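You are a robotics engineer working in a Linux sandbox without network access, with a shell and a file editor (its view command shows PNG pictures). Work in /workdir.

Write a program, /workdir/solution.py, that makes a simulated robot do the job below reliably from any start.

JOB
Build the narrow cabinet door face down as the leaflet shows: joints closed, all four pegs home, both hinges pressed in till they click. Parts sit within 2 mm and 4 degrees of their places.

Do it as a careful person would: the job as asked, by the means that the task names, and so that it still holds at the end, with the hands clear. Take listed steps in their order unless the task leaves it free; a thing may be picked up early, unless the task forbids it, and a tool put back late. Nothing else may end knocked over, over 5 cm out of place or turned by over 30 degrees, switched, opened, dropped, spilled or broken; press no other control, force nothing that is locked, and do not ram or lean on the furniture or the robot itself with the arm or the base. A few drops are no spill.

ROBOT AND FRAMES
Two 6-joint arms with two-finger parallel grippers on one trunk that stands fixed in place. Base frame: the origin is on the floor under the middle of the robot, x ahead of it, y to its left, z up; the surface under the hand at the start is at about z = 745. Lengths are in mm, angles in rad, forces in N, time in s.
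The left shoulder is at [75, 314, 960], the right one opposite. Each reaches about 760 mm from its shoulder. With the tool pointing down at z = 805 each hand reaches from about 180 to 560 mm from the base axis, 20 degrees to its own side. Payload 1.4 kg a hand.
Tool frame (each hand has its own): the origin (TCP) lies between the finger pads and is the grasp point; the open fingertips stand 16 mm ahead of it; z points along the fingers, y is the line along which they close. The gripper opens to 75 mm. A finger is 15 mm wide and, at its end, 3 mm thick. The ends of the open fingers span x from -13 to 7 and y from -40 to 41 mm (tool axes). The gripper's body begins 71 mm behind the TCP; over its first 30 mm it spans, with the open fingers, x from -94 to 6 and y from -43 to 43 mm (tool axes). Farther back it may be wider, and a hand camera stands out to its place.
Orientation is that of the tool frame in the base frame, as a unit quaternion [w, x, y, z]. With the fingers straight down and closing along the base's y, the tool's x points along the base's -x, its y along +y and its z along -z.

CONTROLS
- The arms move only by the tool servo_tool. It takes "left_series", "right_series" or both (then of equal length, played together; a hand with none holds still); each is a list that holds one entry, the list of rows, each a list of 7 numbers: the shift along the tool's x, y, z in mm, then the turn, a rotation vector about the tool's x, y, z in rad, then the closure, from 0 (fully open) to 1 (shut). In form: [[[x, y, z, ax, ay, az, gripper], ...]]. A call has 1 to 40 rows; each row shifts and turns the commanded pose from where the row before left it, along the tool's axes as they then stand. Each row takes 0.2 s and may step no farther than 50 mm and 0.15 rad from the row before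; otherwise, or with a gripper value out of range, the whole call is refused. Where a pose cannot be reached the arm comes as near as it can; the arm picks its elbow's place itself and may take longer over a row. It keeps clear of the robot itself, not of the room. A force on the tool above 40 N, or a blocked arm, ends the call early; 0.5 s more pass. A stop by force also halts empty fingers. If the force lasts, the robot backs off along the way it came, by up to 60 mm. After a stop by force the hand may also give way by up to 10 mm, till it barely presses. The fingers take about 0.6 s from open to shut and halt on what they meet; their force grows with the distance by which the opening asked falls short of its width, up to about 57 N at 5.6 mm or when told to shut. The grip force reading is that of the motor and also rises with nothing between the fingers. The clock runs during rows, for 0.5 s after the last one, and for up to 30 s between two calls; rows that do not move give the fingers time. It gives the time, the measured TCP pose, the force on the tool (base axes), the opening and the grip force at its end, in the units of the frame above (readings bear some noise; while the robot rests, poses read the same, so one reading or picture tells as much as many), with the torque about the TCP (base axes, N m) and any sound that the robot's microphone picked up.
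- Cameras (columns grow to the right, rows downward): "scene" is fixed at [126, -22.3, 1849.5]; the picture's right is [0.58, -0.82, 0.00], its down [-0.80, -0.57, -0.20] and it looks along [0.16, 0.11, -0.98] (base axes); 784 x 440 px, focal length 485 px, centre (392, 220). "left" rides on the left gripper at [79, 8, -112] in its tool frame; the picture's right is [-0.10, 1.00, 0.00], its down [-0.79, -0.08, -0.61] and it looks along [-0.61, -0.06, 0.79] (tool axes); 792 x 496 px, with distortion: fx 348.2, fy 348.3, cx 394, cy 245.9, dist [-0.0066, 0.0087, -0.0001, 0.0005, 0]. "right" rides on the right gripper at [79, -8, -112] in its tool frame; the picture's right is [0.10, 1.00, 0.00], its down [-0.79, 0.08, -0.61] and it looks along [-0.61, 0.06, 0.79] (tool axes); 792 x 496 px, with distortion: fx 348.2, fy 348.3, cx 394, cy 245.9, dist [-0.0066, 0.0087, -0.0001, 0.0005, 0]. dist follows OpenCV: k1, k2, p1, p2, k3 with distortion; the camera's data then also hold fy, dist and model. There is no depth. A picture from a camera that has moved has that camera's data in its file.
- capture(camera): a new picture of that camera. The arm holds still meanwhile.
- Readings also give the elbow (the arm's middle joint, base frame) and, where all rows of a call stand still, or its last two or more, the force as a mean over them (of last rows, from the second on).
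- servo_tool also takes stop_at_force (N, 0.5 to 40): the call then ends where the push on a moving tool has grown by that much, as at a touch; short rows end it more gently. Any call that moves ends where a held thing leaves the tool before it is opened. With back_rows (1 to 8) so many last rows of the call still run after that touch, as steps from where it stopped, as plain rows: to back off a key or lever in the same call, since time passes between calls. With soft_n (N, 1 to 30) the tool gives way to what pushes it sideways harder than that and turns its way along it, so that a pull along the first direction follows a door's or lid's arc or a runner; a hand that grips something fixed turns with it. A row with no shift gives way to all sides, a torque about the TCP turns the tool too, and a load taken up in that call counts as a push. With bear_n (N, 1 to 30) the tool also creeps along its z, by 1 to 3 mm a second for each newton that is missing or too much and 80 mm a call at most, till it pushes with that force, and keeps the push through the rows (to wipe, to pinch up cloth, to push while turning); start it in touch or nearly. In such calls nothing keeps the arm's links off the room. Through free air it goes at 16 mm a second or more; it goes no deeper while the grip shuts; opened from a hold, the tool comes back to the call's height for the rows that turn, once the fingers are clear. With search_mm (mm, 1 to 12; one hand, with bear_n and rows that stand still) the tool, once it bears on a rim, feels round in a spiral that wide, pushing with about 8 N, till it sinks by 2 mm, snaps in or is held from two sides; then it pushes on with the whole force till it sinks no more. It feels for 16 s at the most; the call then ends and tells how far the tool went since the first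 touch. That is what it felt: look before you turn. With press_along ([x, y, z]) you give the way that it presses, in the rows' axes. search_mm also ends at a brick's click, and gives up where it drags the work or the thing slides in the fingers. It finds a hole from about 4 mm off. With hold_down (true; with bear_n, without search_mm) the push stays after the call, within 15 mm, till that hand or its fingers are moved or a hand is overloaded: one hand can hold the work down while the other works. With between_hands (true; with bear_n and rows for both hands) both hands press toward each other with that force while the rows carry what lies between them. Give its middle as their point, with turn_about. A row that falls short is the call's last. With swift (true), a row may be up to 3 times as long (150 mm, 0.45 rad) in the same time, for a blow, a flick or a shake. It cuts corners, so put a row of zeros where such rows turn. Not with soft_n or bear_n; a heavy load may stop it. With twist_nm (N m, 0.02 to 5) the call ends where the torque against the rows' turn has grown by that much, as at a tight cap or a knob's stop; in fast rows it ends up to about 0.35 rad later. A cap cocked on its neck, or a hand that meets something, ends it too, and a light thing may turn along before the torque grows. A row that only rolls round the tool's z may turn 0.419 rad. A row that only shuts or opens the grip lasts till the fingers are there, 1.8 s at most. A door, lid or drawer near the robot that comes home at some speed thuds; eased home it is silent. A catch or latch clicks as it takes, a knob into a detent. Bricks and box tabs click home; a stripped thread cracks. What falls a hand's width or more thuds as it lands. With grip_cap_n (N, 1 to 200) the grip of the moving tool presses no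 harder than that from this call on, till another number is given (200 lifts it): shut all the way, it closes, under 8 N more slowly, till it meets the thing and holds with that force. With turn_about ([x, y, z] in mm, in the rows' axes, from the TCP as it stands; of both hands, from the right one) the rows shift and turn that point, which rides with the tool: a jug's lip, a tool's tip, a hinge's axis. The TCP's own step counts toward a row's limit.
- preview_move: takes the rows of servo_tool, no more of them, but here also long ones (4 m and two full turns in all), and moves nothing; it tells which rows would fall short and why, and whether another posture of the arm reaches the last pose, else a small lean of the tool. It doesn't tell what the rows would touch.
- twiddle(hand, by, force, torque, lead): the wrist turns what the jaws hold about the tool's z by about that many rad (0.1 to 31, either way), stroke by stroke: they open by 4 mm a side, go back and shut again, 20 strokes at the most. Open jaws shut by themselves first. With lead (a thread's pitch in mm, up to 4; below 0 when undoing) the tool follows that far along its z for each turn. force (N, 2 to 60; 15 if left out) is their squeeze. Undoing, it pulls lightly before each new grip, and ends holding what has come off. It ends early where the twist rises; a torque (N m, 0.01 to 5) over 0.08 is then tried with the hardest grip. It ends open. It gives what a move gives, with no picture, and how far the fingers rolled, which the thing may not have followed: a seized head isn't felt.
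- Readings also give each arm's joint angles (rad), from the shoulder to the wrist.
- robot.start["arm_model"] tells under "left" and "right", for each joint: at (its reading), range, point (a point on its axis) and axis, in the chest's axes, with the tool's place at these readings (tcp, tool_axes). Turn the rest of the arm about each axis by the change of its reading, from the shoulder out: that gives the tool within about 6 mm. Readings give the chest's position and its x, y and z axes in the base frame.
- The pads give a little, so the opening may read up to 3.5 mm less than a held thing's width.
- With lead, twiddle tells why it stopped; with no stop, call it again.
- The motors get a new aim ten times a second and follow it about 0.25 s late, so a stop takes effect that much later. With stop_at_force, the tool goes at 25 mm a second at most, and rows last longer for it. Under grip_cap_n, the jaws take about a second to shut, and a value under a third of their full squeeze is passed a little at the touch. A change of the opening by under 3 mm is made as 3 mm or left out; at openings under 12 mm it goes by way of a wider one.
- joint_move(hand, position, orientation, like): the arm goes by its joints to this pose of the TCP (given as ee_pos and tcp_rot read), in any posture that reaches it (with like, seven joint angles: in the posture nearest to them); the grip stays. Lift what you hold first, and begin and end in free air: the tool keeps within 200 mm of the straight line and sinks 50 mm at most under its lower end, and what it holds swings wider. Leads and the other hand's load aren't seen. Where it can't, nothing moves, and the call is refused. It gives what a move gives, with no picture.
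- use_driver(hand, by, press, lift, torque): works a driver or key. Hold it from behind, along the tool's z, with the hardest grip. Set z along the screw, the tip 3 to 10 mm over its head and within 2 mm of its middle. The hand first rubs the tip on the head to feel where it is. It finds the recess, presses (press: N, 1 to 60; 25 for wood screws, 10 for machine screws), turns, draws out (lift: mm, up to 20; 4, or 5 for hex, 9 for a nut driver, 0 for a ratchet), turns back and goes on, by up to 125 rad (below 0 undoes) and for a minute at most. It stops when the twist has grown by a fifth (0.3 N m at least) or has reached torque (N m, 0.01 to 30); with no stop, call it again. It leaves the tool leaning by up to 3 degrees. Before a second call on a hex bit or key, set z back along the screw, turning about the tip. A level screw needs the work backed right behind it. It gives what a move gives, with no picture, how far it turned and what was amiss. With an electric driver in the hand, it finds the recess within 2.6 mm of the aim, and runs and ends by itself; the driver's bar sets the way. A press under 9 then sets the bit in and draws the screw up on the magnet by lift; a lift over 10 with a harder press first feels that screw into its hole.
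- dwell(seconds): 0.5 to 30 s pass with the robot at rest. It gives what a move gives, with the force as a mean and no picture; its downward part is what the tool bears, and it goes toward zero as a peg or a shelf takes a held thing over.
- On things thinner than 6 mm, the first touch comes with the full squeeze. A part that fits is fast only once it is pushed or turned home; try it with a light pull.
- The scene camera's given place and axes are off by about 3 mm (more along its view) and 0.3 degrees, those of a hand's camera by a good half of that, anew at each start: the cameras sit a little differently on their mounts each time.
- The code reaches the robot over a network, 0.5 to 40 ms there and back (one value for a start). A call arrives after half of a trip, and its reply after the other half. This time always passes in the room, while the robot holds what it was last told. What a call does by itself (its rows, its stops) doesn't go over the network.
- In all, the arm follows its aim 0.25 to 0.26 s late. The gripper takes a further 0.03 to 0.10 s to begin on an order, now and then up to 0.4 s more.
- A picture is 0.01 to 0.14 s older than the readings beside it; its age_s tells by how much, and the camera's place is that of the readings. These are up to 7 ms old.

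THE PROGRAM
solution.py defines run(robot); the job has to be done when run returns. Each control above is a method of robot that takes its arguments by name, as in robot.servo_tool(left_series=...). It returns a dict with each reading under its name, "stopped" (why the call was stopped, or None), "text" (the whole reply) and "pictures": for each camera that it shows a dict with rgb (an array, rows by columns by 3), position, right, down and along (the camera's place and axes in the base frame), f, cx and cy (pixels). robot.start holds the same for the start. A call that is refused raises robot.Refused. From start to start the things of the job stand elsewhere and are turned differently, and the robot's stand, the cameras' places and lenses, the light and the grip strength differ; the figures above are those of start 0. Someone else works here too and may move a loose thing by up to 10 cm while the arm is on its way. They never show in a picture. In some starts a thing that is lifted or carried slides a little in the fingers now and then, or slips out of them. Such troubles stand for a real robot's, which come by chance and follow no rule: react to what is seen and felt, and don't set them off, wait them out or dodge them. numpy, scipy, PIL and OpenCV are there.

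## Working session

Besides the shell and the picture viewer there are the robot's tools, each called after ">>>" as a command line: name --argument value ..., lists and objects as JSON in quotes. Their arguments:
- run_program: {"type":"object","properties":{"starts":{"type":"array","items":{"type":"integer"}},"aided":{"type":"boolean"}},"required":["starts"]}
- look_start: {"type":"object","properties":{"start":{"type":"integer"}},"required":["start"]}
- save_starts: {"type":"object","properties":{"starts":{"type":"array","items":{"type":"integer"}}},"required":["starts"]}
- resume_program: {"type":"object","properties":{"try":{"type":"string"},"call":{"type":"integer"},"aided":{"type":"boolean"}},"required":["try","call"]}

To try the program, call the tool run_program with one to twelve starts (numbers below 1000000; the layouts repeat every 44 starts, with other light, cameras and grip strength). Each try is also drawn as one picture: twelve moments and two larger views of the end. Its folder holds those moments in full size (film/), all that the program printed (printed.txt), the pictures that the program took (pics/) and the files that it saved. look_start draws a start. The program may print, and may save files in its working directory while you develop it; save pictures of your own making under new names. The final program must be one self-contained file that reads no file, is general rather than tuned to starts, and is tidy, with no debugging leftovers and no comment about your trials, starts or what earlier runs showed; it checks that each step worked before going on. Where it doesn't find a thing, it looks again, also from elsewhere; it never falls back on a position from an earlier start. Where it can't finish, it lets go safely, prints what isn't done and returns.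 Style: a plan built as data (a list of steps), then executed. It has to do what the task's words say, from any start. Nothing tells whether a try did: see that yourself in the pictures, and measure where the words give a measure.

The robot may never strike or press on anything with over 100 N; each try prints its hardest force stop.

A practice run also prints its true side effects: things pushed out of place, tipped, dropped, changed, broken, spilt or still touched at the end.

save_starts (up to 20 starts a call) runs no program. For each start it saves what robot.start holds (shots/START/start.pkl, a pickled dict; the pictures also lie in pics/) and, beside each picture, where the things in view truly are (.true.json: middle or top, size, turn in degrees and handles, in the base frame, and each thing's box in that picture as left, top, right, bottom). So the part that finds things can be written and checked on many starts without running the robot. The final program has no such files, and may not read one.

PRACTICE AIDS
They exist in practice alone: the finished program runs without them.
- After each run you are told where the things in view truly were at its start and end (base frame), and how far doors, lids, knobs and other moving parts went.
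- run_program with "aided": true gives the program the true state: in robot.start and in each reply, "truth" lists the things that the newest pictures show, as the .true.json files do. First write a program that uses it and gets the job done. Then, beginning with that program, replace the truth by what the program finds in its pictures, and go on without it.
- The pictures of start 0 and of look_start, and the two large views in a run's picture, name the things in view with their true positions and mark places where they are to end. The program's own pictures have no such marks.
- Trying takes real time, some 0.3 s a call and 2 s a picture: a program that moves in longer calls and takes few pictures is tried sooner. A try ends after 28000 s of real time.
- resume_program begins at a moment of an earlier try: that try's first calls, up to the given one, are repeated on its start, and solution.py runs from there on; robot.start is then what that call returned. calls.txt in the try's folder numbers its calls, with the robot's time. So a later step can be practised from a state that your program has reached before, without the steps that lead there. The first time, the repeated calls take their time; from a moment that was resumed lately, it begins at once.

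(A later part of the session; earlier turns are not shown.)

```bash
cd /workdir; ls; wc -l src/*.py *.py; cat src/p1_geometry.py src/p2_shapes.py
```

```text
__pycache__
cfg.py
dev.py
devrun.py
ed.py
kin.py
mont.py
nt.sh
old
pics
replay.py
runs
shapes.py
shots
show.py
solution.py
src
start0
t2.py
t_dims.py
t_groove.py
t_plan.py
t_survey.py
truth.py
v
vis.py
   149 src/p1_geometry.py
   149 src/p2_shapes.py
   157 src/p3_vision.py
   138 src/p4_chart.py
   165 src/p5_arm.py
   373 src/p6_shop.py
    47 src/p7_parts.py
   272 src/p8_hands.py
   209 src/p9_job.py
     1 cfg.py
    28 dev.py
    78 devrun.py
     6 ed.py
    46 kin.py
    19 mont.py
    34 replay.py
    11 shapes.py
    23 show.py
    16 solution.py
    11 t2.py
    30 t_dims.py
    26 t_groove.py
    12 t_plan.py
    19 t_survey.py
     7 truth.py
   187 vis.py
  2213 total
"""Builds the narrow cabinet door: rails, panel, plain stile, pegs and hinges, in the leaflet's order.

Lengths are in mm, angles in rad and forces in N. The door frame has its origin under the middle of the
bored stile, x toward the fence, y to the left and z up.
"""
import itertools

import cv2
import numpy as np
from scipy.sparse.csgraph import dijkstra
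from scipy.spatial import ConvexHull
from scipy.spatial.transform import Rotation


class Setback(Exception):
    """An attempt did not work; the step may be tried again."""


# ---------------------------------------------------------------- poses

DOWN = np.diag([-1.0, 1.0, -1.0])
UP = np.array([0.0, 0.0, 1.0])
DEG = np.pi / 180


def rx(a):
    c, s = np.cos(a), np.sin(a)
    return np.array([[1, 0, 0], [0, c, -s], [0, s, c]])


def ry(a):
    c, s = np.cos(a), np.sin(a)
    return np.array([[c, 0, s], [0, 1, 0], [-s, 0, c]])


def rz(a):
    c, s = np.cos(a), np.sin(a)
    return np.array([[c, -s, 0], [s, c, 0], [0, 0, 1]])


def rot(vector):
    return cv2.Rodrigues(np.array(vector, float))[0]


def rotvec(R):
    return Rotation.from_matrix(R[:3, :3]).as_rotvec()


def pose(R=None, p=(0, 0, 0)):
    T = np.eye(4)
    if R is not None:
        T[:3, :3] = R
    T[:3, 3] = p
    return T


def at(x=0.0, y=0.0, z=0.0, yaw=0.0):
    return pose(rz(yaw), (x, y, z))


def inv(T):
    return pose(T[:3, :3].T, -T[:3, :3].T @ T[:3, 3])


def apply(T, points):
    return np.asarray(points, float) @ T[:3, :3].T + T[:3, 3]


def unit(v):
    return v / (np.linalg.norm(v, axis=-1, keepdims=True) + 1e-12)


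def nudge(T, x):
    """T shifted by x[:3] and turned about its own origin by x[3:], both along the outer axes."""
    return pose(rot(x[3:6]) @ T[:3, :3], T[:3, 3] + x[:3])


def gap(A, B):
    """The nudge that takes A to B."""
    return np.r_[B[:3, 3] - A[:3, 3], rotvec(B[:3, :3] @ A[:3, :3].T)]


def raised(T, height):
    return at(z=height) @ T


def yaw_of(T):
    return np.arctan2(-T[0, 1], T[1, 1])


def tilt_of(T):
    return np.arccos(np.clip(T[2, 2], -1, 1))


def levers(frames, axes, point):
    """How a body at point moves when it is turned about each axis through each frame's origin."""
    axes = np.array(axes)
    return np.vstack([np.cross(axes, point - np.array([F[:3, 3] for F in frames])).T, axes.T])


# ---------------------------------------------------------------- arm kinematics

SIDE = {'left': 1, 'right': -1}
JOINT_LOW = np.array([-2.583, -1.535, 0.035, -1.535, -1.535, -2.059])
JOINT_HIGH = np.array([3.019, 2.059, 3.054, 1.535, 1.535, 2.059])
STIFFNESS = np.array([80.0, 80.0, 80.0, 10.0, 10.0, 10.0])
WRIST = np.array([-44.0, 0.0, -166.3])


def read_joints(reply, hand):
    return np.array(reply[hand + '_joint angles'])[[0, 1, 3, 4, 5, 6]] - (0, 0, 0, 0, np.pi / 2, 0)


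def links(hand, q):
    """The frames of the six joints and of the tool."""
    s = SIDE[hand]
    frames = [pose(rz(-s * q[0]), (60, 300 * s, 960))]
    for R, p in ((ry(q[1]), (20, 0, 0)), (ry(q[2] - np.pi / 2), (0, 0, 264)), (ry(q[3] - np.pi / 2), (245, 0, 60)),
                 (rx(s * q[4]), (0, 0, -74)), (rz(s * q[5]), (0, 0, 0)), (DOWN, (-44, 0, -166.3))):
        frames.append(frames[-1] @ pose(R, p))
    return frames


def forward(hand, q):
    return links(hand, q)[-1]


def jacobian(hand, q, point=None):
    s, L = SIDE[hand], links(hand, q)
    axes = [-s * L[0][:3, 2], L[1][:3, 1], L[2][:3, 1], L[3][:3, 1], s * L[4][:3, 0], s * L[5][:3, 2]]
    return levers(L[:6], axes, L[6][:3, 3] if point is None else point)


def inverse(hand, T):
    """The joints that put the tool at T, which may be a stack of poses; NaN where that is out of reach."""
    s = SIDE[hand]
    wx, wy, wz = np.moveaxis(T[..., :3, :3] @ WRIST + T[..., :3, 3] - (60, 300 * s, 960), -1, 0)
    azimuth = np.arctan2(wy, wx)
    M, c, n = T[..., :3, :3] @ DOWN, np.cos(azimuth)[..., None], np.sin(azimuth)[..., None]
    out, across = c * M[..., 0, :] + n * M[..., 1, :], c * M[..., 1, :] - n * M[..., 0, :]
    pitch, lean = np.arctan2(out[..., 2], M[..., 2, 2]), -np.arcsin(np.clip(across[..., 2], -1, 1))
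    x, z = np.hypot(wx, wy) - 20 + 74 * np.sin(pitch), wz + 74 * np.cos(pitch)
    upper, fore = 264, np.hypot(245, 60)
    cosine = (x * x + z * z - upper ** 2 - fore ** 2) / (2 * upper * fore)
    bend = np.arccos(np.where(abs(cosine) > 1, np.nan, cosine))
    shoulder = np.arctan2(x, z) - np.arctan2(fore * np.sin(bend), upper + fore * cosine)
    elbow = bend + np.arctan2(60, 245)
    roll = np.arctan2(across[..., 0], across[..., 1])
    return np.stack([-s * azimuth, shoulder, elbow, pitch - shoulder - elbow + np.pi, s * lean, s * roll], -1)
from p1_geometry import *
# ---------------------------------------------------------------- shapes


class Solid:
    """A convex body: its planes, and its edges with the normals of the two faces that meet there."""

    def __init__(self, corners):
        self.corners = np.array(corners, float)
        hull = ConvexHull(self.corners)
        faces = hull.equations
        self.planes = np.unique(np.round(faces, 5), axis=0)
        self.edges = [(*self.corners[np.delete(triangle, k)], faces[i, :3], faces[j, :3])
                      for i, (triangle, neighbours) in enumerate(zip(hull.simplices, hull.neighbors))
                      for k, j in enumerate(neighbours) if j > i and faces[i, :3] @ faces[j, :3] < 0.9999]

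    def distance(self, points):
        return (points @ self.planes[:, :3].T + self.planes[:, 3]).max(1)

    def hides(self, eye, points, grow=-0.3):
        normals = self.planes[:, :3]
        slope = (points - eye) @ normals.T
        cut = -(normals @ eye + self.planes[:, 3] - grow) / np.where(slope == 0, 1e-9, slope)
        enter, leave = np.where(slope < 0, cut, 0).max(1), np.where(slope >= 0, cut, 1).min(1)
        return np.maximum(enter, 0) < np.minimum(leave, 1)


def box(xs, ys, zs):
    return Solid(list(itertools.product(xs, ys, zs)))


def drum(x, y, rings, sides=20):
    angles = np.arange(sides) * 2 * np.pi / sides
    return Solid([(x + r * np.cos(a), y + r * np.sin(a), z) for r, z in rings for a in angles])


class Body:
    """Convex solids with points along their edges, to measure clearances."""

    def __init__(self, solids, step=7.0):
        self.solids = solids
        self.corners = np.vstack([s.corners for s in solids])
        inner = [a + t * (b - a) for s in solids for a, b, _, _ in s.edges
                 for t in np.linspace(0, 1, int(np.linalg.norm(b - a) / step) + 2)[1:-1]]
        self.points = np.vstack([self.corners] + inner)
        self.low, self.high = self.corners.min(0), self.corners.max(0)
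        self.middle, self.radius = (self.low + self.high) / 2, np.linalg.norm(self.high - self.low) / 2

    def distance(self, points, enough):
        near = points[(np.maximum(self.low - points, points - self.high) < enough).all(1)]
        return min([enough] + [s.distance(near).min() for s in self.solids]) if len(near) else enough


def clearance(a, place_a, b, place_b, enough=30.0):
    """The distance between two bodies, below zero where they overlap, and no more than enough."""
    T = inv(place_b) @ place_a
    middle = apply(T, a.middle)
    if np.linalg.norm(middle - np.clip(middle, b.low, b.high)) > a.radius + enough:
        return enough
    return min(b.distance(apply(T, a.points), enough), a.distance(apply(inv(T), b.points), enough))


class Shape(Body):
    """A body with the edges that a camera sees: outlines, creases, and lines and holes on its faces."""
    SMOOTH, CREASE, LINE, HOLE = range(4)

    def __init__(self, solids, holes=(), lines=(), step=3.0, bright=True):
        super().__init__(solids)
        self.bright = bright
        edges = [(a, b, n, m, (n - m) * np.sign(round(n[2] - m[2], 2)), self.CREASE if n @ m < 0.5 else self.SMOOTH)
                 for s in solids for a, b, n, m in s.edges]
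        edges += [(np.array(a, float), np.array(b, float), n, n, light, self.LINE) for a, b, n, light in lines]
        rows = []
        for a, b, n, m, light, kind in edges:
            length = np.linalg.norm(b - a)
            count = max(1, round(min(length / step, 5 * np.sqrt(length / step))))
            rows += [np.r_[a + (k + 0.5) / count * (b - a), (b - a) / length, n, m, light, kind] for k in range(count)]
        for x, y, z, r in holes:
            for a in np.linspace(0, 2 * np.pi, int(np.clip(2.5 * r, 12, 32)), endpoint=False):
                c, s = np.cos(a), np.sin(a)
                rows.append(np.r_[x + r * c, y + r * s, z, -s, c, 0, UP, UP, c, s, 0, self.HOLE])
        rows = np.array(rows)
        outside = rows[:, :3] + 0.3 * unit(rows[:, 6:9] + rows[:, 9:12])
        rows = rows[np.all([s.distance(outside) > 0.12 for s in solids], 0) | (rows[:, 15] >= self.LINE)]
        self.edge, self.tangent, self.face_a, self.face_b, self.light = np.split(rows[:, :15], 5, axis=1)
        self.kind = rows[:, 15]

    def seen_from(self, eye):
        """Which edge points show from eye, and toward which side of each the picture is lighter."""
        toward = unit(eye - self.edge)
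        a, b = (self.face_a * toward).sum(1), (self.face_b * toward).sum(1)
        outline = (a > 0) != (b > 0)
        shows = outline | ((a > 0) & (b > 0) & (self.kind != self.SMOOTH))
        index = np.flatnonzero(shows & ((self.kind < self.LINE) | (a > 0.2)))
        for s in self.solids:
            index = index[~s.hides(eye, self.edge[index])]
        return index, np.where(outline[:, None], -(self.face_a + self.face_b), self.light)[index]


def stile_shape(bored):
    holes = [(-12, y, 19, 4.15) for y in (-124, 124)]
    if bored:
        holes += [(3.5, y, 19, 17.6) for y in (-62, 62)] + [(-6, y + d, 19, 4.15) for y in (-62, 62) for d in (-24.5, 24.5)]
    return Shape([box((-26, 26), (-150, 150), (0, 19))], holes, [((-26, -141, 13), (-26, 141, 13), (-1, 0, 0), UP)])


def rail_shape():
    tenons = [Solid([(s * x, y, 9.5 + z * half) for x, half in ((24, 3), (48, 3), (52, 1.5)) for y in (-17, 17) for z in (-1, 1)])
              for s in (1, -1)]
    body = [box((-24, 24), (-26, 26), (13, 19)), box((-24, 24), (-19, 26), (6, 13)), box((-24, 24), (-26, 26), (0, 6))]
    return Shape(body + tenons, [(x, 0, 12.5, 4.4) for x in (-38, 38)], step=2)


def hinge_shape():
    cup = [drum(0, 0, [(16, 0), (17.4, 2.2), (17.4, 12)], 24), drum(0, 0, [(18, 12), (18, 13)], 24)]
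    flange = [box((-18.25, 0.5), (-32, 32), (12, 13))]
    dowels = [drum(-9.5, y, [(2.5, 0.5), (4.1, 3), (4.1, 12)], 10) for y in (-24.5, 24.5)]
    arm = [box((-4, 6.5), (-5.5, 5.5), (12, 23.5)), box((-5.5, 7.75), (-8, 8), (23.5, 72))]
    return Shape(cup + flange + dowels + arm, step=2, bright=False)


BORED_STILE, PLAIN_STILE, RAIL, HINGE = stile_shape(True), stile_shape(False), rail_shape(), hinge_shape()
PANEL = Shape([box((-29.5, 29.5), (-103, 103), (6.5, 12)), box((-17, 17), (-91, 91), (0, 6.5))])
PEG = Shape([drum(0, 0, [(3, 0), (4, 1.5), (4, 34.5), (3, 36)], 12)], step=1.5, bright=False)

BOARD_Z = 754.0
BOARD, FENCE, PEG_BLOCK = box((-280.5, 254.5), (-410, 410), (-9, 0)), box((30, 46), (-160, 160), (0, 14)), box((-62, 12), (223, 292), (0, 12))
BENCH = Shape([BOARD, FENCE, PEG_BLOCK], step=5, bright=False)
LEAFLET = Body([Solid([(x, y, z) for x, z in ((52, 0), (218, 275), (250, 275), (250, 0)) for y in (-212, 212)])], 15)
TABLE = Body([box((-900, 900), (-900, 900), (-60, -9))], 2000)
GROUND, FITTINGS = Body([BOARD] + TABLE.solids, 2000), Body([FENCE, PEG_BLOCK])
BESIDE_BOARD = Body([box((-280, 250), (-800, -425), (-9, 40))], 25)
SHELF = Body([box((-100, 165), (-425, 425), (845, 895))], 15)

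FINGER = np.array([(7, 0, 16), (7, 3, 16), (0, 0, 16), (0, 3, 16), (7, 9, -12), (7, 27, -56), (7, 27, -72), (7, 0, -72),
                   (-62, 0, -45), (-62, 14, -45), (-62, 0, -72), (-62, 27, -72)], float)
FINGERTIP = np.array([3.5, 0.0, 16.0])
FINGER_AXIS = np.array([0.37, 0.0, 0.93])
HANDS = {}


def hand_body(opening):
    """The gripper with its wrist and camera, in the tool frame; the camera comes last."""
    half = round(opening / 2)
    if half not in HANDS:
        fingers = [Solid((FINGER + (0, half, 0)) * (1, s, 1)) for s in (1, -1)]
        HANDS[half] = Body(fingers + [box((-94, 7), (-48, 48), (-104, -64)), drum(-44, 0, [(36, -104), (36, -200)], 8),
                                      box((0, 98), (-26, 26), (-140, -94))])
    return HANDS[half]
```

```bash
cd /workdir; cat src/p3_vision.py src/p4_chart.py
```

```text
from p2_shapes import *
# ---------------------------------------------------------------- pictures


def camera_pose(picture):
    U, _, V = np.linalg.svd(np.c_[picture['right'], picture['down'], picture['along']])
    return pose(U @ V, picture['position'])


class View:
    """A hand camera's picture, with the places of the camera and of the hand that hides a part of it."""

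    def __init__(self, picture, opening):
        self.focal = np.array([picture['f'], picture.get('fy', picture['f'])])
        self.centre = np.array([picture['cx'], picture['cy']])
        self.distortion = np.array(picture.get('dist', np.zeros(5)), float)
        self.colour = cv2.GaussianBlur(picture['rgb'].astype(np.float32), (0, 0), 0.8)
        self.grey = self.colour @ np.float32([0.3, 0.3, 0.4])
        self.slopes = slopes(self.grey, 1.5)
        self.hand = hand_body(opening).solids[:3]
        self.camera = self.tool = np.eye(4)

    @property
    def eye(self):
        return self.camera[:3, 3]

    def project(self, points):
        C = apply(inv(self.camera), points)
        x, y = C[..., 0] / np.maximum(C[..., 2], 1), C[..., 1] / np.maximum(C[..., 2], 1)
        k1, k2, p1, p2, k3 = self.distortion
        r = np.minimum(x * x + y * y, 2.5)
        g = 1 + r * (k1 + r * (k2 + r * k3))
        bent = [x * g + 2 * p1 * x * y + p2 * (r + 2 * x * x), y * g + p1 * (r + 2 * y * y) + 2 * p2 * x * y]
        return np.stack(bent, -1) * self.focal + self.centre

    def rays(self, pixels):
        K = np.array([[self.focal[0], 0, self.centre[0]], [0, self.focal[1], self.centre[1]], [0, 0, 1]])
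        flat = cv2.undistortPoints(np.array(pixels, float).reshape(-1, 1, 2), K, self.distortion)[:, 0]
        return unit(np.c_[flat, np.ones(len(flat))] @ self.camera[:3, :3].T)

    def shows(self, points, others=(), grow=1.5):
        """Which points lie in the picture, behind neither the hand nor the other (place, solids)."""
        pixels = self.project(points)
        ok = ((pixels > 4) & (pixels < np.array(self.grey.shape[::-1]) - 5)).all(1)
        ok &= (points - self.eye) @ self.camera[:3, 2] > 15
        for T, solids in [(self.tool, self.hand), *others]:
            local = inv(T)
            for s in solids:
                ok[ok] = ~s.hides(apply(local, self.eye), apply(local, points[ok]), grow)
        return ok

    def sample(self, pixels, image=None):
        pixels = np.float32(pixels)
        return cv2.remap(self.grey if image is None else image, pixels[..., 0], pixels[..., 1], cv2.INTER_LINEAR,
                         borderMode=cv2.BORDER_REPLICATE)


def slopes(grey, blur, soft=3.0):
    """The gradient of a picture, with strong edges cut down to length one."""
    grey = cv2.GaussianBlur(grey, (0, 0), blur)
    G = np.stack([cv2.Sobel(grey, cv2.CV_32F, 1, 0), cv2.Sobel(grey, cv2.CV_32F, 0, 1)], -1) / 8
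    return G / (np.linalg.norm(G, axis=2, keepdims=True) + soft)


def contour(view, shape, T, others=()):
    """The shape's edge points in view: indices, pixels, normals, whether these point to the light, and their share of all."""
    index, light = shape.seen_from(apply(inv(T), view.eye))
    points = apply(T, shape.edge[index])
    ok = view.shows(points, others)
    index, light, points = index[ok], light[ok], points[ok]
    pixels = view.project(points)
    along = view.project(points + 0.2 * shape.tangent[index] @ T[:3, :3].T) - pixels
    normals = unit(along[:, ::-1] * (1, -1))
    side = ((view.project(points + 0.2 * light @ T[:3, :3].T) - pixels) * normals).sum(1)
    signed = (abs(side) > 1e-4) & (shape.bright | (shape.kind[index] == Shape.HOLE))
    return index, pixels, normals * np.where(side < 0, -1, 1)[:, None], signed, ok.sum() / max(1, len(ok))


def nearest_edges(view, pixels, normals, signed, reach):
    """For each point, how far along its normal the picture has an edge, and how clear that is."""
    steps = np.arange(-reach - 1.5, reach + 1.6, 0.5)
    profile = view.sample(pixels[:, None] + steps[None, :, None] * normals[:, None])
    rise = (profile[:, 4:] - profile[:, :-4]) / np.sqrt((profile[:, 4:] + profile[:, :-4]) / 200 + 0.15)
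    rise, steps = np.where(signed[:, None], np.maximum(rise, -0.25 * rise), abs(rise)), steps[2:-2]
    middle = rise[:, 1:-1]
    peaks = (middle >= rise[:, :-2]) & (middle > rise[:, 2:])
    merit = np.where(peaks, middle / (middle + 25) * np.exp(-0.5 * (steps[1:-1] / (0.8 * reach)) ** 2), 0)
    k, rows = merit.argmax(1) + 1, np.arange(len(pixels))
    a, b, c = rise[rows, k - 1], rise[rows, k], rise[rows, k + 1]
    offset = steps[k] + 0.25 * np.clip((a - c) / np.minimum(a - 2 * b + c, -1e-6), -2, 2)
    return offset, np.where(merit.max(1) > 0, np.clip((b - 4) / 16, 0, 1), 0)


class Fit:
    """A shape's place in a picture; info and pull are the curvature and the slope of the edges' evidence there."""

    def __init__(self, T, score=0.0, count=0, shown=0.0, info=np.zeros((6, 6)), pull=np.zeros(6)):
        self.T, self.score, self.count, self.shown, self.info, self.pull = T, score, count, shown, info, pull


def refine(view, shape, T, prior, spread, others=(), reaches=(7, 5, 3, 2, 2)):
    """Draws the shape from T onto the picture's edges, held to prior by the covariance spread."""
    held = np.zeros((7, 7))
    held[:6, :6], held[6, 6] = np.linalg.inv(spread), 16.0
    bloom = 0.0
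    for reach in reaches:
        index, pixels, normals, signed, shown = contour(view, shape, T, others)
        if len(index) < 12:
            return Fit(T)
        offset, strength = nearest_edges(view, pixels, normals, signed, reach)
        found = pixels + offset[:, None] * normals
        for _ in range(3):
            points = apply(T, shape.edge[index])
            pixels = view.project(points)
            moves = np.stack([((view.project(points + 0.1 * axis) - pixels) * normals).sum(1) * 10 for axis in np.eye(3)], 1)
            J = np.c_[moves, np.cross(points - T[:3, 3], moves), -1.0 * signed]
            miss = ((found - pixels) * normals).sum(1) + bloom * signed
            weight = 0.4 * strength / (1 + (miss / (0.22 * reach)) ** 2) ** 2
            H = J.T @ (J * weight[:, None])
            step = np.linalg.solve(H + held, J.T @ (weight * miss) - held @ np.r_[gap(prior, T), bloom])
            T, bloom = nudge(T, step), bloom + step[6]
    score = (strength * np.exp(-0.5 * ((miss - J @ step) / 0.9) ** 2)).mean()
    info = H[:6, :6] - np.outer(H[:6, 6], H[6, :6]) / (H[6, 6] + held[6, 6])
    return Fit(T, score, len(index), shown, info, held[:6, :6] @ gap(prior, T))


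def slide(view, shape, T, reach, others=(), keep=2, share=0.0):
    """The best matches, as (merit, place), of the shape shifted across the picture by up to reach pixels."""
    index, pixels, normals, signed, shown = contour(view, shape, T, others)
    if len(index) < 12 or shown < share:
        return []
    some = np.unique(np.linspace(0, len(index) - 1, 140).astype(int))
    u, v = np.round(pixels[some]).astype(int).T[:, :, None, None]
    shifts = np.arange(-reach, reach + 1, 2)
    height, width = view.grey.shape
    G = view.slopes[np.clip(v + shifts[:, None], 0, height - 1), np.clip(u + shifts, 0, width - 1)]
    n = np.float32(normals[some])[:, None, None]
    match = G[..., 0] * n[..., 0] + G[..., 1] * n[..., 1]
    merit = (np.where(signed[some, None, None], np.maximum(match, 0), match) ** 2).mean(0)
    rows, columns = np.nonzero(merit >= cv2.dilate(merit, np.ones((5, 5))))
    middle = apply(T, shape.edge[index].mean(0))
    pixel, matches = view.project(middle), []
    for k in np.argsort(-merit[rows, columns])[:keep]:
        a, b = view.rays([pixel, pixel + (shifts[columns[k]], shifts[rows[k]])])
        matches.append((merit[rows[k], columns[k]], pose(T[:3, :3], T[:3, 3] + (b - a) * np.linalg.norm(middle - view.eye))))
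    return matches


def locate(view, shape, guesses, spread, reach, others=(), keep=3):
    """The best fit of the shape near any of the guessed places."""
    matches = [(merit, T, guess) for guess in guesses for merit, T in slide(view, shape, guess, reach, others, min(keep, 3))]
    fits = [refine(view, shape, T, guess, spread, others) for _, T, guess in sorted(matches, key=lambda m: -m[0])[:keep]]
    return max(fits, key=lambda fit: fit.score, default=Fit(guesses[0]))


def variances(*sigmas):
    return np.diag(np.square(np.array(sigmas, float)))
from p3_vision import *
# ---------------------------------------------------------------- where the arms and the things truly are

OFFSETS, WANDER, PLAY, FLEX, SAG, BASE, FLANGE, MOUNT = (slice(6 * k, 6 * k + 6) for k in range(8))
ARM_SIGMA = np.r_[0.02, 0.04, 0.04, 0.05, 0.04, 0.04,
                  0.0007, 0.001, 0.001, 0.0015, 0.0015, 0.0015,
                  [0.003] * 6,
                  0.04, 0.01, 0.02, 0.015, 0.03, 0.03,
                  0.01, 0.02, 0.02, 0.02, 0.01, 0.005,
                  5, 5, 7, 0.015, 0.015, 0.003,
                  2.5, 2.5, 2.5, 0.015, 0.015, 0.02,
                  1.2, 1.2, 1.2, 0.002, 0.002, 0.002]
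AT_EASE = np.zeros((2, 6))
FIT_NOISE = variances(0.12, 0.12, 0.2, 0.002, 0.002, 0.001)


class Chart:
    """A Kalman filter over the errors of both arms and the places of the things that their cameras see."""

    def __init__(self, start):
        self.mount = {hand: inv(forward(hand, read_joints(start, hand))) @ camera_pose(start['pictures'][hand]) for hand in SIDE}
        self.errors = {hand: np.zeros(len(ARM_SIGMA)) for hand in SIDE}
        for errors in self.errors.values():
            errors[PLAY], errors[FLEX] = (-0.003, -0.001, -0.001, -0.001, -0.002, -0.001), (-0.14, -0.026, -0.06, -0.04, -0.11, -0.04)
        self.slots = {hand: np.arange(len(ARM_SIGMA)) + k * len(ARM_SIGMA) for k, hand in enumerate(SIDE)}
        self.P = np.diag(np.tile(ARM_SIGMA, 2) ** 2)
        self.things = []

    def ends(self, hand):
        """The corrections at the arm's foot and at its tool."""
        x, shoulder = self.errors[hand], at(60, 300 * SIDE[hand], 960)
        return nudge(shoulder, x[BASE]) @ inv(shoulder), nudge(np.eye(4), x[FLANGE])

    def lens(self, hand):
        """The camera in the tool frame."""
        return nudge(self.mount[hand], self.errors[hand][MOUNT])

    def frames(self, hand, q, effort=AT_EASE):
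        """The true tool and joints, and the joints' loads, at the readings q; effort is each joint's last way and its strain."""
        x, L = self.errors[hand], links(hand, q)
        out = [np.hypot(*(F[:2, 3] - L[0][:2, 3])) for F in L]
        load = np.r_[q[0] - 0.4, (out[4] - 350) / 300, (out[4] - out[2] - 200) / 300, (out[6] - out[3]) / 300, q[4], q[5] - 0.4]
        true = q + x[OFFSETS] + x[WANDER] + x[PLAY] * effort[0] + x[FLEX] * effort[1] + x[SAG] * load
        foot, flange = self.ends(hand)
        return foot @ forward(hand, true) @ flange, true, load

    def tool(self, hand, q, effort=AT_EASE):
        return self.frames(hand, q, effort)[0]

    def rough_joints(self, hand, T):
        """The readings, but for the sag, at which the tool truly is at T, which may be a stack of poses."""
        foot, flange = self.ends(hand)
        return inverse(hand, inv(foot) @ T @ inv(flange)) - self.errors[hand][OFFSETS] - self.errors[hand][WANDER]

    def joints(self, hand, T):
        """The joint readings at which the tool truly is at T, or None."""
        q = rough = self.rough_joints(hand, T)
        if np.isnan(q).any():
            return None
        for _ in range(2):
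            q = rough - self.errors[hand][SAG] * self.frames(hand, q)[2]
        return q

    def sensitivity(self, hand, q, effort, point):
        """How a point that rides with the camera moves with each error of the arm."""
        tool, true, load = self.frames(hand, q, effort)
        J = jacobian(hand, true, point + forward(hand, true)[:3, 3] - tool[:3, 3])

        def rigid(origin, R):
            return np.hstack([np.vstack([R, np.zeros((3, 3))]), levers([origin] * 3, R.T, point)])

        return np.hstack([J, J, J * effort[0], J * effort[1], J * load, rigid(links(hand, q)[0], np.eye(3)),
                          rigid(tool, tool[:3, :3]), rigid(tool @ self.lens(hand), tool[:3, :3])])

    def travelled(self, hand, distance):
        """The part of the error that belongs to a posture fades as the arm leaves it."""
        kept, index = np.exp(-distance / 0.8), self.slots[hand][WANDER]
        self.errors[hand][WANDER] *= kept
        self.P[index] *= kept
        self.P[:, index] *= kept
        self.P[index, index] += (1 - kept ** 2) * ARM_SIGMA[WANDER] ** 2

    def put(self, thing, T, spread):
        """Forgets what was known of the thing's place."""
        if thing not in self.things:
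            self.things.append(thing)
            self.slots[thing] = len(self.P) + np.arange(6)
            self.P = np.pad(self.P, (0, 6))
        index = self.slots[thing]
        thing.T = T
        self.P[index] = self.P[:, index] = 0
        self.P[np.ix_(index, index)] = spread

    def tie(self, thing, other, spread, offset=np.eye(4)):
        """Puts the thing at an offset from the other one, as uncertain as that and by spread more."""
        self.put(thing, other.T @ offset, spread)
        copy = np.eye(len(self.P))
        copy[np.ix_(self.slots[thing], self.slots[other])] = np.hstack([np.eye(6, 3), levers([other.T] * 3, np.eye(3), thing.T[:3, 3])])
        self.P = copy @ self.P @ copy.T

    def loosen(self, thing, spread):
        self.P[np.ix_(self.slots[thing], self.slots[thing])] += spread

    def relation(self, view, thing):
        J = np.zeros((6, len(self.P)))
        J[:, self.slots[view.arm]] = -self.sensitivity(view.arm, view.q, view.effort, thing.T[:3, 3])
        J[:, self.slots[thing]] = np.eye(6)
        return J

    def spread(self, view, thing):
        """The covariance of the thing's place as seen from this view's camera."""
        J = self.relation(view, thing)
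        return J @ self.P @ J.T + FIT_NOISE

    def aim(self, view):
        view.tool = self.tool(view.arm, view.q, view.effort)
        view.camera = view.tool @ self.lens(view.arm)

    def surprise(self, view, thing, fit):
        """How many standard deviations the fit lies from what was expected."""
        S = self.spread(view, thing)
        shift = S @ np.linalg.solve(fit.info @ S + np.eye(6), fit.info @ gap(thing.T, fit.T) + fit.pull)
        return np.sqrt(shift @ np.linalg.solve(S, shift))

    def update(self, view, thing, fit):
        seen, done = inv(view.camera) @ fit.T, np.zeros(len(self.P))
        for _ in range(3):
            J = self.relation(view, thing)
            gain = self.P @ J.T @ np.linalg.inv(fit.info @ (J @ self.P @ J.T + FIT_NOISE) + np.eye(6))
            step = gain @ (fit.info @ (gap(thing.T, view.camera @ seen) + J @ done) + fit.pull) - done
            done += step
            for hand in SIDE:
                self.errors[hand] += step[self.slots[hand]]
            for other in self.things:
                other.T = nudge(other.T, step[self.slots[other]])
            self.aim(view)
        self.P -= gain @ fit.info @ J @ self.P
        self.P = (self.P + self.P.T) / 2
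```

```bash
cd /workdir; cat src/p5_arm.py src/p7_parts.py
```

```text
from p4_chart import *
# ---------------------------------------------------------------- driving one arm

FRICTION = np.array([0.008, 0.027, 0.016, 0.015, 0.012, 0.015])
SCATTER = np.array([0.0015, 0.003, 0.004, 0.002, 0.0013, 0.002])
SUBSETS = [np.array(bits, bool) for bits in itertools.product((0, 1), repeat=6)]


class Arm:
    """Moves a soft arm by its joints' aims, which are set ahead of the goal by the friction and by the force wanted."""

    def __init__(self, robot, hand, chart):
        self.robot, self.hand, self.chart = robot, hand, chart
        self.reply = robot.start
        self.q = read_joints(self.reply, hand)
        self.aim, self.strain = self.q.copy(), np.zeros(6)
        self.friction, self.bias = FRICTION.copy(), np.zeros(6)
        self.closure, self.load = 0.0, None
        self.in_step, self.heard = True, ''

    @property
    def effort(self):
        """Which way each joint was last driven against its friction, and how far it is strained beyond that."""
        lead = self.aim - self.q - self.bias
        way = np.clip((lead - self.strain) / self.friction, -1, 1)
        return np.array([way, lead - self.friction * way])

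    @property
    def give(self):
        """How far the true joints lie from their readings by play and flex."""
        errors = self.chart.errors[self.hand]
        return (np.array([errors[PLAY], errors[FLEX]]) * self.effort).sum(0)

    @property
    def tool(self):
        return self.chart.tool(self.hand, self.q, self.effort)

    @property
    def hold(self):
        """The load in the tool frame."""
        return self.chart.lens(self.hand) @ self.load.in_lens

    @property
    def opening(self):
        return self.reply[self.hand + '_opening']

    @property
    def force(self):
        """What the tool presses with."""
        return -np.array(self.reply.get(self.hand + '_mean force', self.reply[self.hand + '_ft_force']))

    def joints(self, T, margin=0.06):
        """The joints for the true tool pose T, or None where that leaves too little room to press and correct."""
        q = self.chart.joints(self.hand, T)
        if q is None or q[2] < 0.5 or (q < JOINT_LOW + margin).any() or (q > JOINT_HIGH - margin).any():
            return None
        return q

    def take_in(self, reply):
        q = read_joints(reply, self.hand)
        self.chart.travelled(self.hand, np.linalg.norm(q - self.q))
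        self.reply, self.q = reply, q
        self.heard += str(reply.get('sound', ''))
        if self.load:
            self.load.T = self.tool @ self.hold

    def send(self, aims, rest=2, pace=35.0, **options):
        """Plays the aims as rows; returns whether all of them ran."""
        rows, here = [], forward(self.hand, self.aim)
        for aim in aims:
            start, aim = self.aim, np.clip(aim, JOINT_LOW + 0.005, JOINT_HIGH - 0.005)
            move = gap(here, forward(self.hand, aim))
            count = int(max(np.linalg.norm(move[:3]) / pace, np.linalg.norm(move[3:]) / 0.11, abs(aim - start).max() / 0.15)) + 1
            for k in range(1, count + 1):
                there = forward(self.hand, start + (aim - start) * k / count)
                step = inv(here) @ there
                rows.append([*map(float, step[:3, 3]), *map(float, rotvec(step)), self.closure])
                here = there
            self.aim = aim
        rows += [[0.0] * 6 + [self.closure]] * rest
        for first in range(0, len(rows), 40):
            self.take_in(self.robot.servo_tool(**{self.hand + '_series': [rows[first:first + 40]]}, **options))
            if self.reply['stopped']:
                self.aim, self.strain, self.in_step = self.q.copy(), np.zeros(6), False
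                return False
        return True

    def resync(self):
        """Makes the commanded pose known again; the hand has to be in free air."""
        T = forward(self.hand, self.q)
        x, y, z, w = Rotation.from_matrix(T[:3, :3]).as_quat()
        aim = self.q.copy()
        try:
            self.take_in(self.robot.joint_move(hand=self.hand, position=T[:3, 3].tolist(), orientation=[w, x, y, z],
                                               like=self.reply[self.hand + '_joint angles']))
        except self.robot.Refused:
            return
        self.aim, self.strain, self.bias, self.in_step = aim, np.zeros(6), np.zeros(6), True

    def grip(self, opening, rest=4):
        self.closure = float(np.clip(1 - opening / 75, 0, 1))
        self.send([], rest)

    def strain_for(self, force, point):
        """How far the aims have to lead for the tool to press with force at a point of the tool frame."""
        J = jacobian(self.hand, self.q, apply(forward(self.hand, self.q), point))
        return J[:3].T @ np.array(force, float) / 1000 / STIFFNESS

    def follow(self, path, force=(0, 0, 0), point=(0, 0, 0), free=True, rest=2, pace=35.0):
        """Runs along a list of joint positions, pressing with force; in free air it learns the friction."""
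        play, spring = self.chart.errors[self.hand][PLAY], 1 - self.chart.errors[self.hand][FLEX]
        before, last, way = self.q.copy(), self.q + self.give, np.zeros(6)
        aim, old, aims = self.aim - spring * self.strain, self.strain, []
        self.strain = self.strain_for(force, point) + (self.strain_for(UP * self.load.weight, self.hold[:3, 3]) if self.load else 0)
        for k, q in enumerate(path):
            moves = abs(q - last) > 0.0012
            way, last = np.where(moves, np.sign(q - last), way), np.where(moves, q, last)
            aim = np.where(moves, q + (self.friction - play) * way + self.bias, aim)
            aims.append(aim + spring * (old + (self.strain - old) * min(1, (k + 1) / min(len(path), 4))))
        if not self.send(aims, rest, pace):
            raise Setback('the %s arm was stopped: %s' % (self.hand, self.reply['stopped']))
        if free:
            miss = np.clip(self.aim - self.strain - self.q - self.bias - self.friction * way, -0.012, 0.012) * (way != 0)
            miss = np.where((abs(self.q - before) > 0.002) | (miss * way > 0), miss, 0)
            self.bias += 0.45 * miss
            self.friction = np.clip(self.friction + 0.12 * miss * way, 0.5 * FRICTION, 2 * FRICTION)

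    def line(self, T, start=None, step=8.0):
        """The joint positions along the straight way to the true tool pose T."""
        start = self.tool if start is None else start
        move = gap(start, T)
        count = int(max(np.linalg.norm(move[:3]) / step, np.linalg.norm(move[3:]) / (0.005 * step))) + 1
        path = [self.joints(nudge(start, move * k / count), 0.01) for k in range(1, count + 1)]
        if any(q is None for q in path):
            raise Setback('the %s arm cannot reach that far' % self.hand)
        return path

    def straight(self, T, step=8.0, **how):
        self.follow(self.line(T, step=step), **how)

    def ease(self, way, back=0.6):
        """Stops pressing along way."""
        self.straight(at(*-back * way) @ self.tool, free=False, pace=12.0)

    def miss(self, T, point=(0, 0, 0)):
        tool = self.tool
        return np.r_[apply(T, point) - apply(tool, point), rotvec(T[:3, :3] @ tool[:3, :3].T)]

    def settle(self, T, tolerance, point=(0, 0, 0), tries=6, **how):
        """Corrects until a point of the tool is within tolerance of its place, by as few and as fine joints as will do."""
        tolerance = np.array(tolerance, float)
        for _ in range(tries):
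            miss = self.miss(T, point) / tolerance
            if abs(miss).max() <= 1:
                return True
            J = jacobian(self.hand, self.q, apply(forward(self.hand, self.q), point)) / tolerance[:, None]
            options = []
            for used in SUBSETS[1:]:
                A = J[:, used]
                step = np.zeros(6)
                step[used] = np.linalg.solve(A.T @ A + 100 * np.eye(used.sum()), A.T @ miss)
                options.append((np.sum((miss - J @ step) ** 2) + 0.3 * np.sum((A * SCATTER[used]) ** 2), step))
            step = min(options, key=lambda option: option[0])[1]
            self.follow([self.q + self.give + step], point=point, pace=6.0, **how)
        return abs(self.miss(T, point) / tolerance).max() <= 1
from p6_shop import *
# ---------------------------------------------------------------- the parts and how they are gripped


class Grip:
    """A tool pose in a part's frame, with the part's width between the fingers."""

    def __init__(self, yaw, pitch, centre, depth, width, cost):
        R = rz(yaw) @ ry(pitch) @ DOWN
        self.T = pose(R, np.array(centre) + R @ (depth * FINGER_AXIS - FINGERTIP))
        self.width, self.cost = width, cost


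def flat_grips(yaw, width, height, shifts):
    """Grips from above on a part that lies on the board, with the fingertips just over the board."""
    grips = []
    for flip, pitch, shift in itertools.product((0, np.pi), np.arange(-40, 41, 10) * DEG, shifts):
        depth = (height - 3.0 - 3.5 * abs(np.sin(pitch))) / -(ry(pitch) @ DOWN @ FINGER_AXIS)[2]
        grips.append(Grip(yaw + flip, pitch, rz(yaw) @ (shift, 0, height), depth, width, (pitch / 0.6) ** 2 + (shift / 30) ** 2))
    return grips


def hinge_grips():
    grips = [Grip(flip, pitch * DEG, (1, 0, height), depth, 16, (11 - depth) / 10)
             for flip in (0, np.pi) for pitch in range(-150, 151, 10) for height, depth in ((58, 11), (50, 5), (42, 6.5))]
    return [grip for grip in grips if clearance(hand_body(20), grip.T, HINGE, np.eye(4)) > 1.5]


def peg_grips():
    return [Grip(yaw * DEG, pitch * DEG, (0, 0, 30.5), 7, 8, (pitch / 35) ** 2)
            for yaw in range(0, 360, 15) for pitch in range(-60, 61, 10)]


def door_parts():
    def around(span, step):
        return np.arange(0, span, step) * DEG

    level = np.eye(4)
    stile = flat_grips(np.pi / 2, 52, 10, (0, -20, 20, -40, 40))
    hinge, hinge_rests = hinge_grips(), [(level, around(360, 30)), (pose(ry(-105 * DEG), (0, 0, 21)), around(360, 15))]
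    peg, peg_rests = peg_grips(), [(level, [0]), (pose(ry(np.pi / 2), (0, 0, 4)), around(180, 15))]
    parts = [Thing('bored stile', BORED_STILE, 0.55, 1.5, [(level, around(180, 4))], 2, stile),
             Thing('plain stile', PLAIN_STILE, 0.45, 1.6, [(level, around(180, 4))], 2, stile),
             Thing('panel', PANEL, 0.55, 0.6, [(level, around(180, 5))], 1, flat_grips(np.pi / 2, 59, 9, (0, -20, 20)))]
    parts += [Thing('rail', RAIL, 0.5, 0.3, [(level, around(180, 12))], 2, flat_grips(0, 52, 10, (0,))) for _ in range(2)]
    parts += [Thing('hinge', HINGE, 0.4, 0.6, hinge_rests, 1, hinge) for _ in range(2)]
    return parts + [Thing('peg', PEG, 0.4, 0.0, peg_rests, 1, peg) for _ in range(4)]
```

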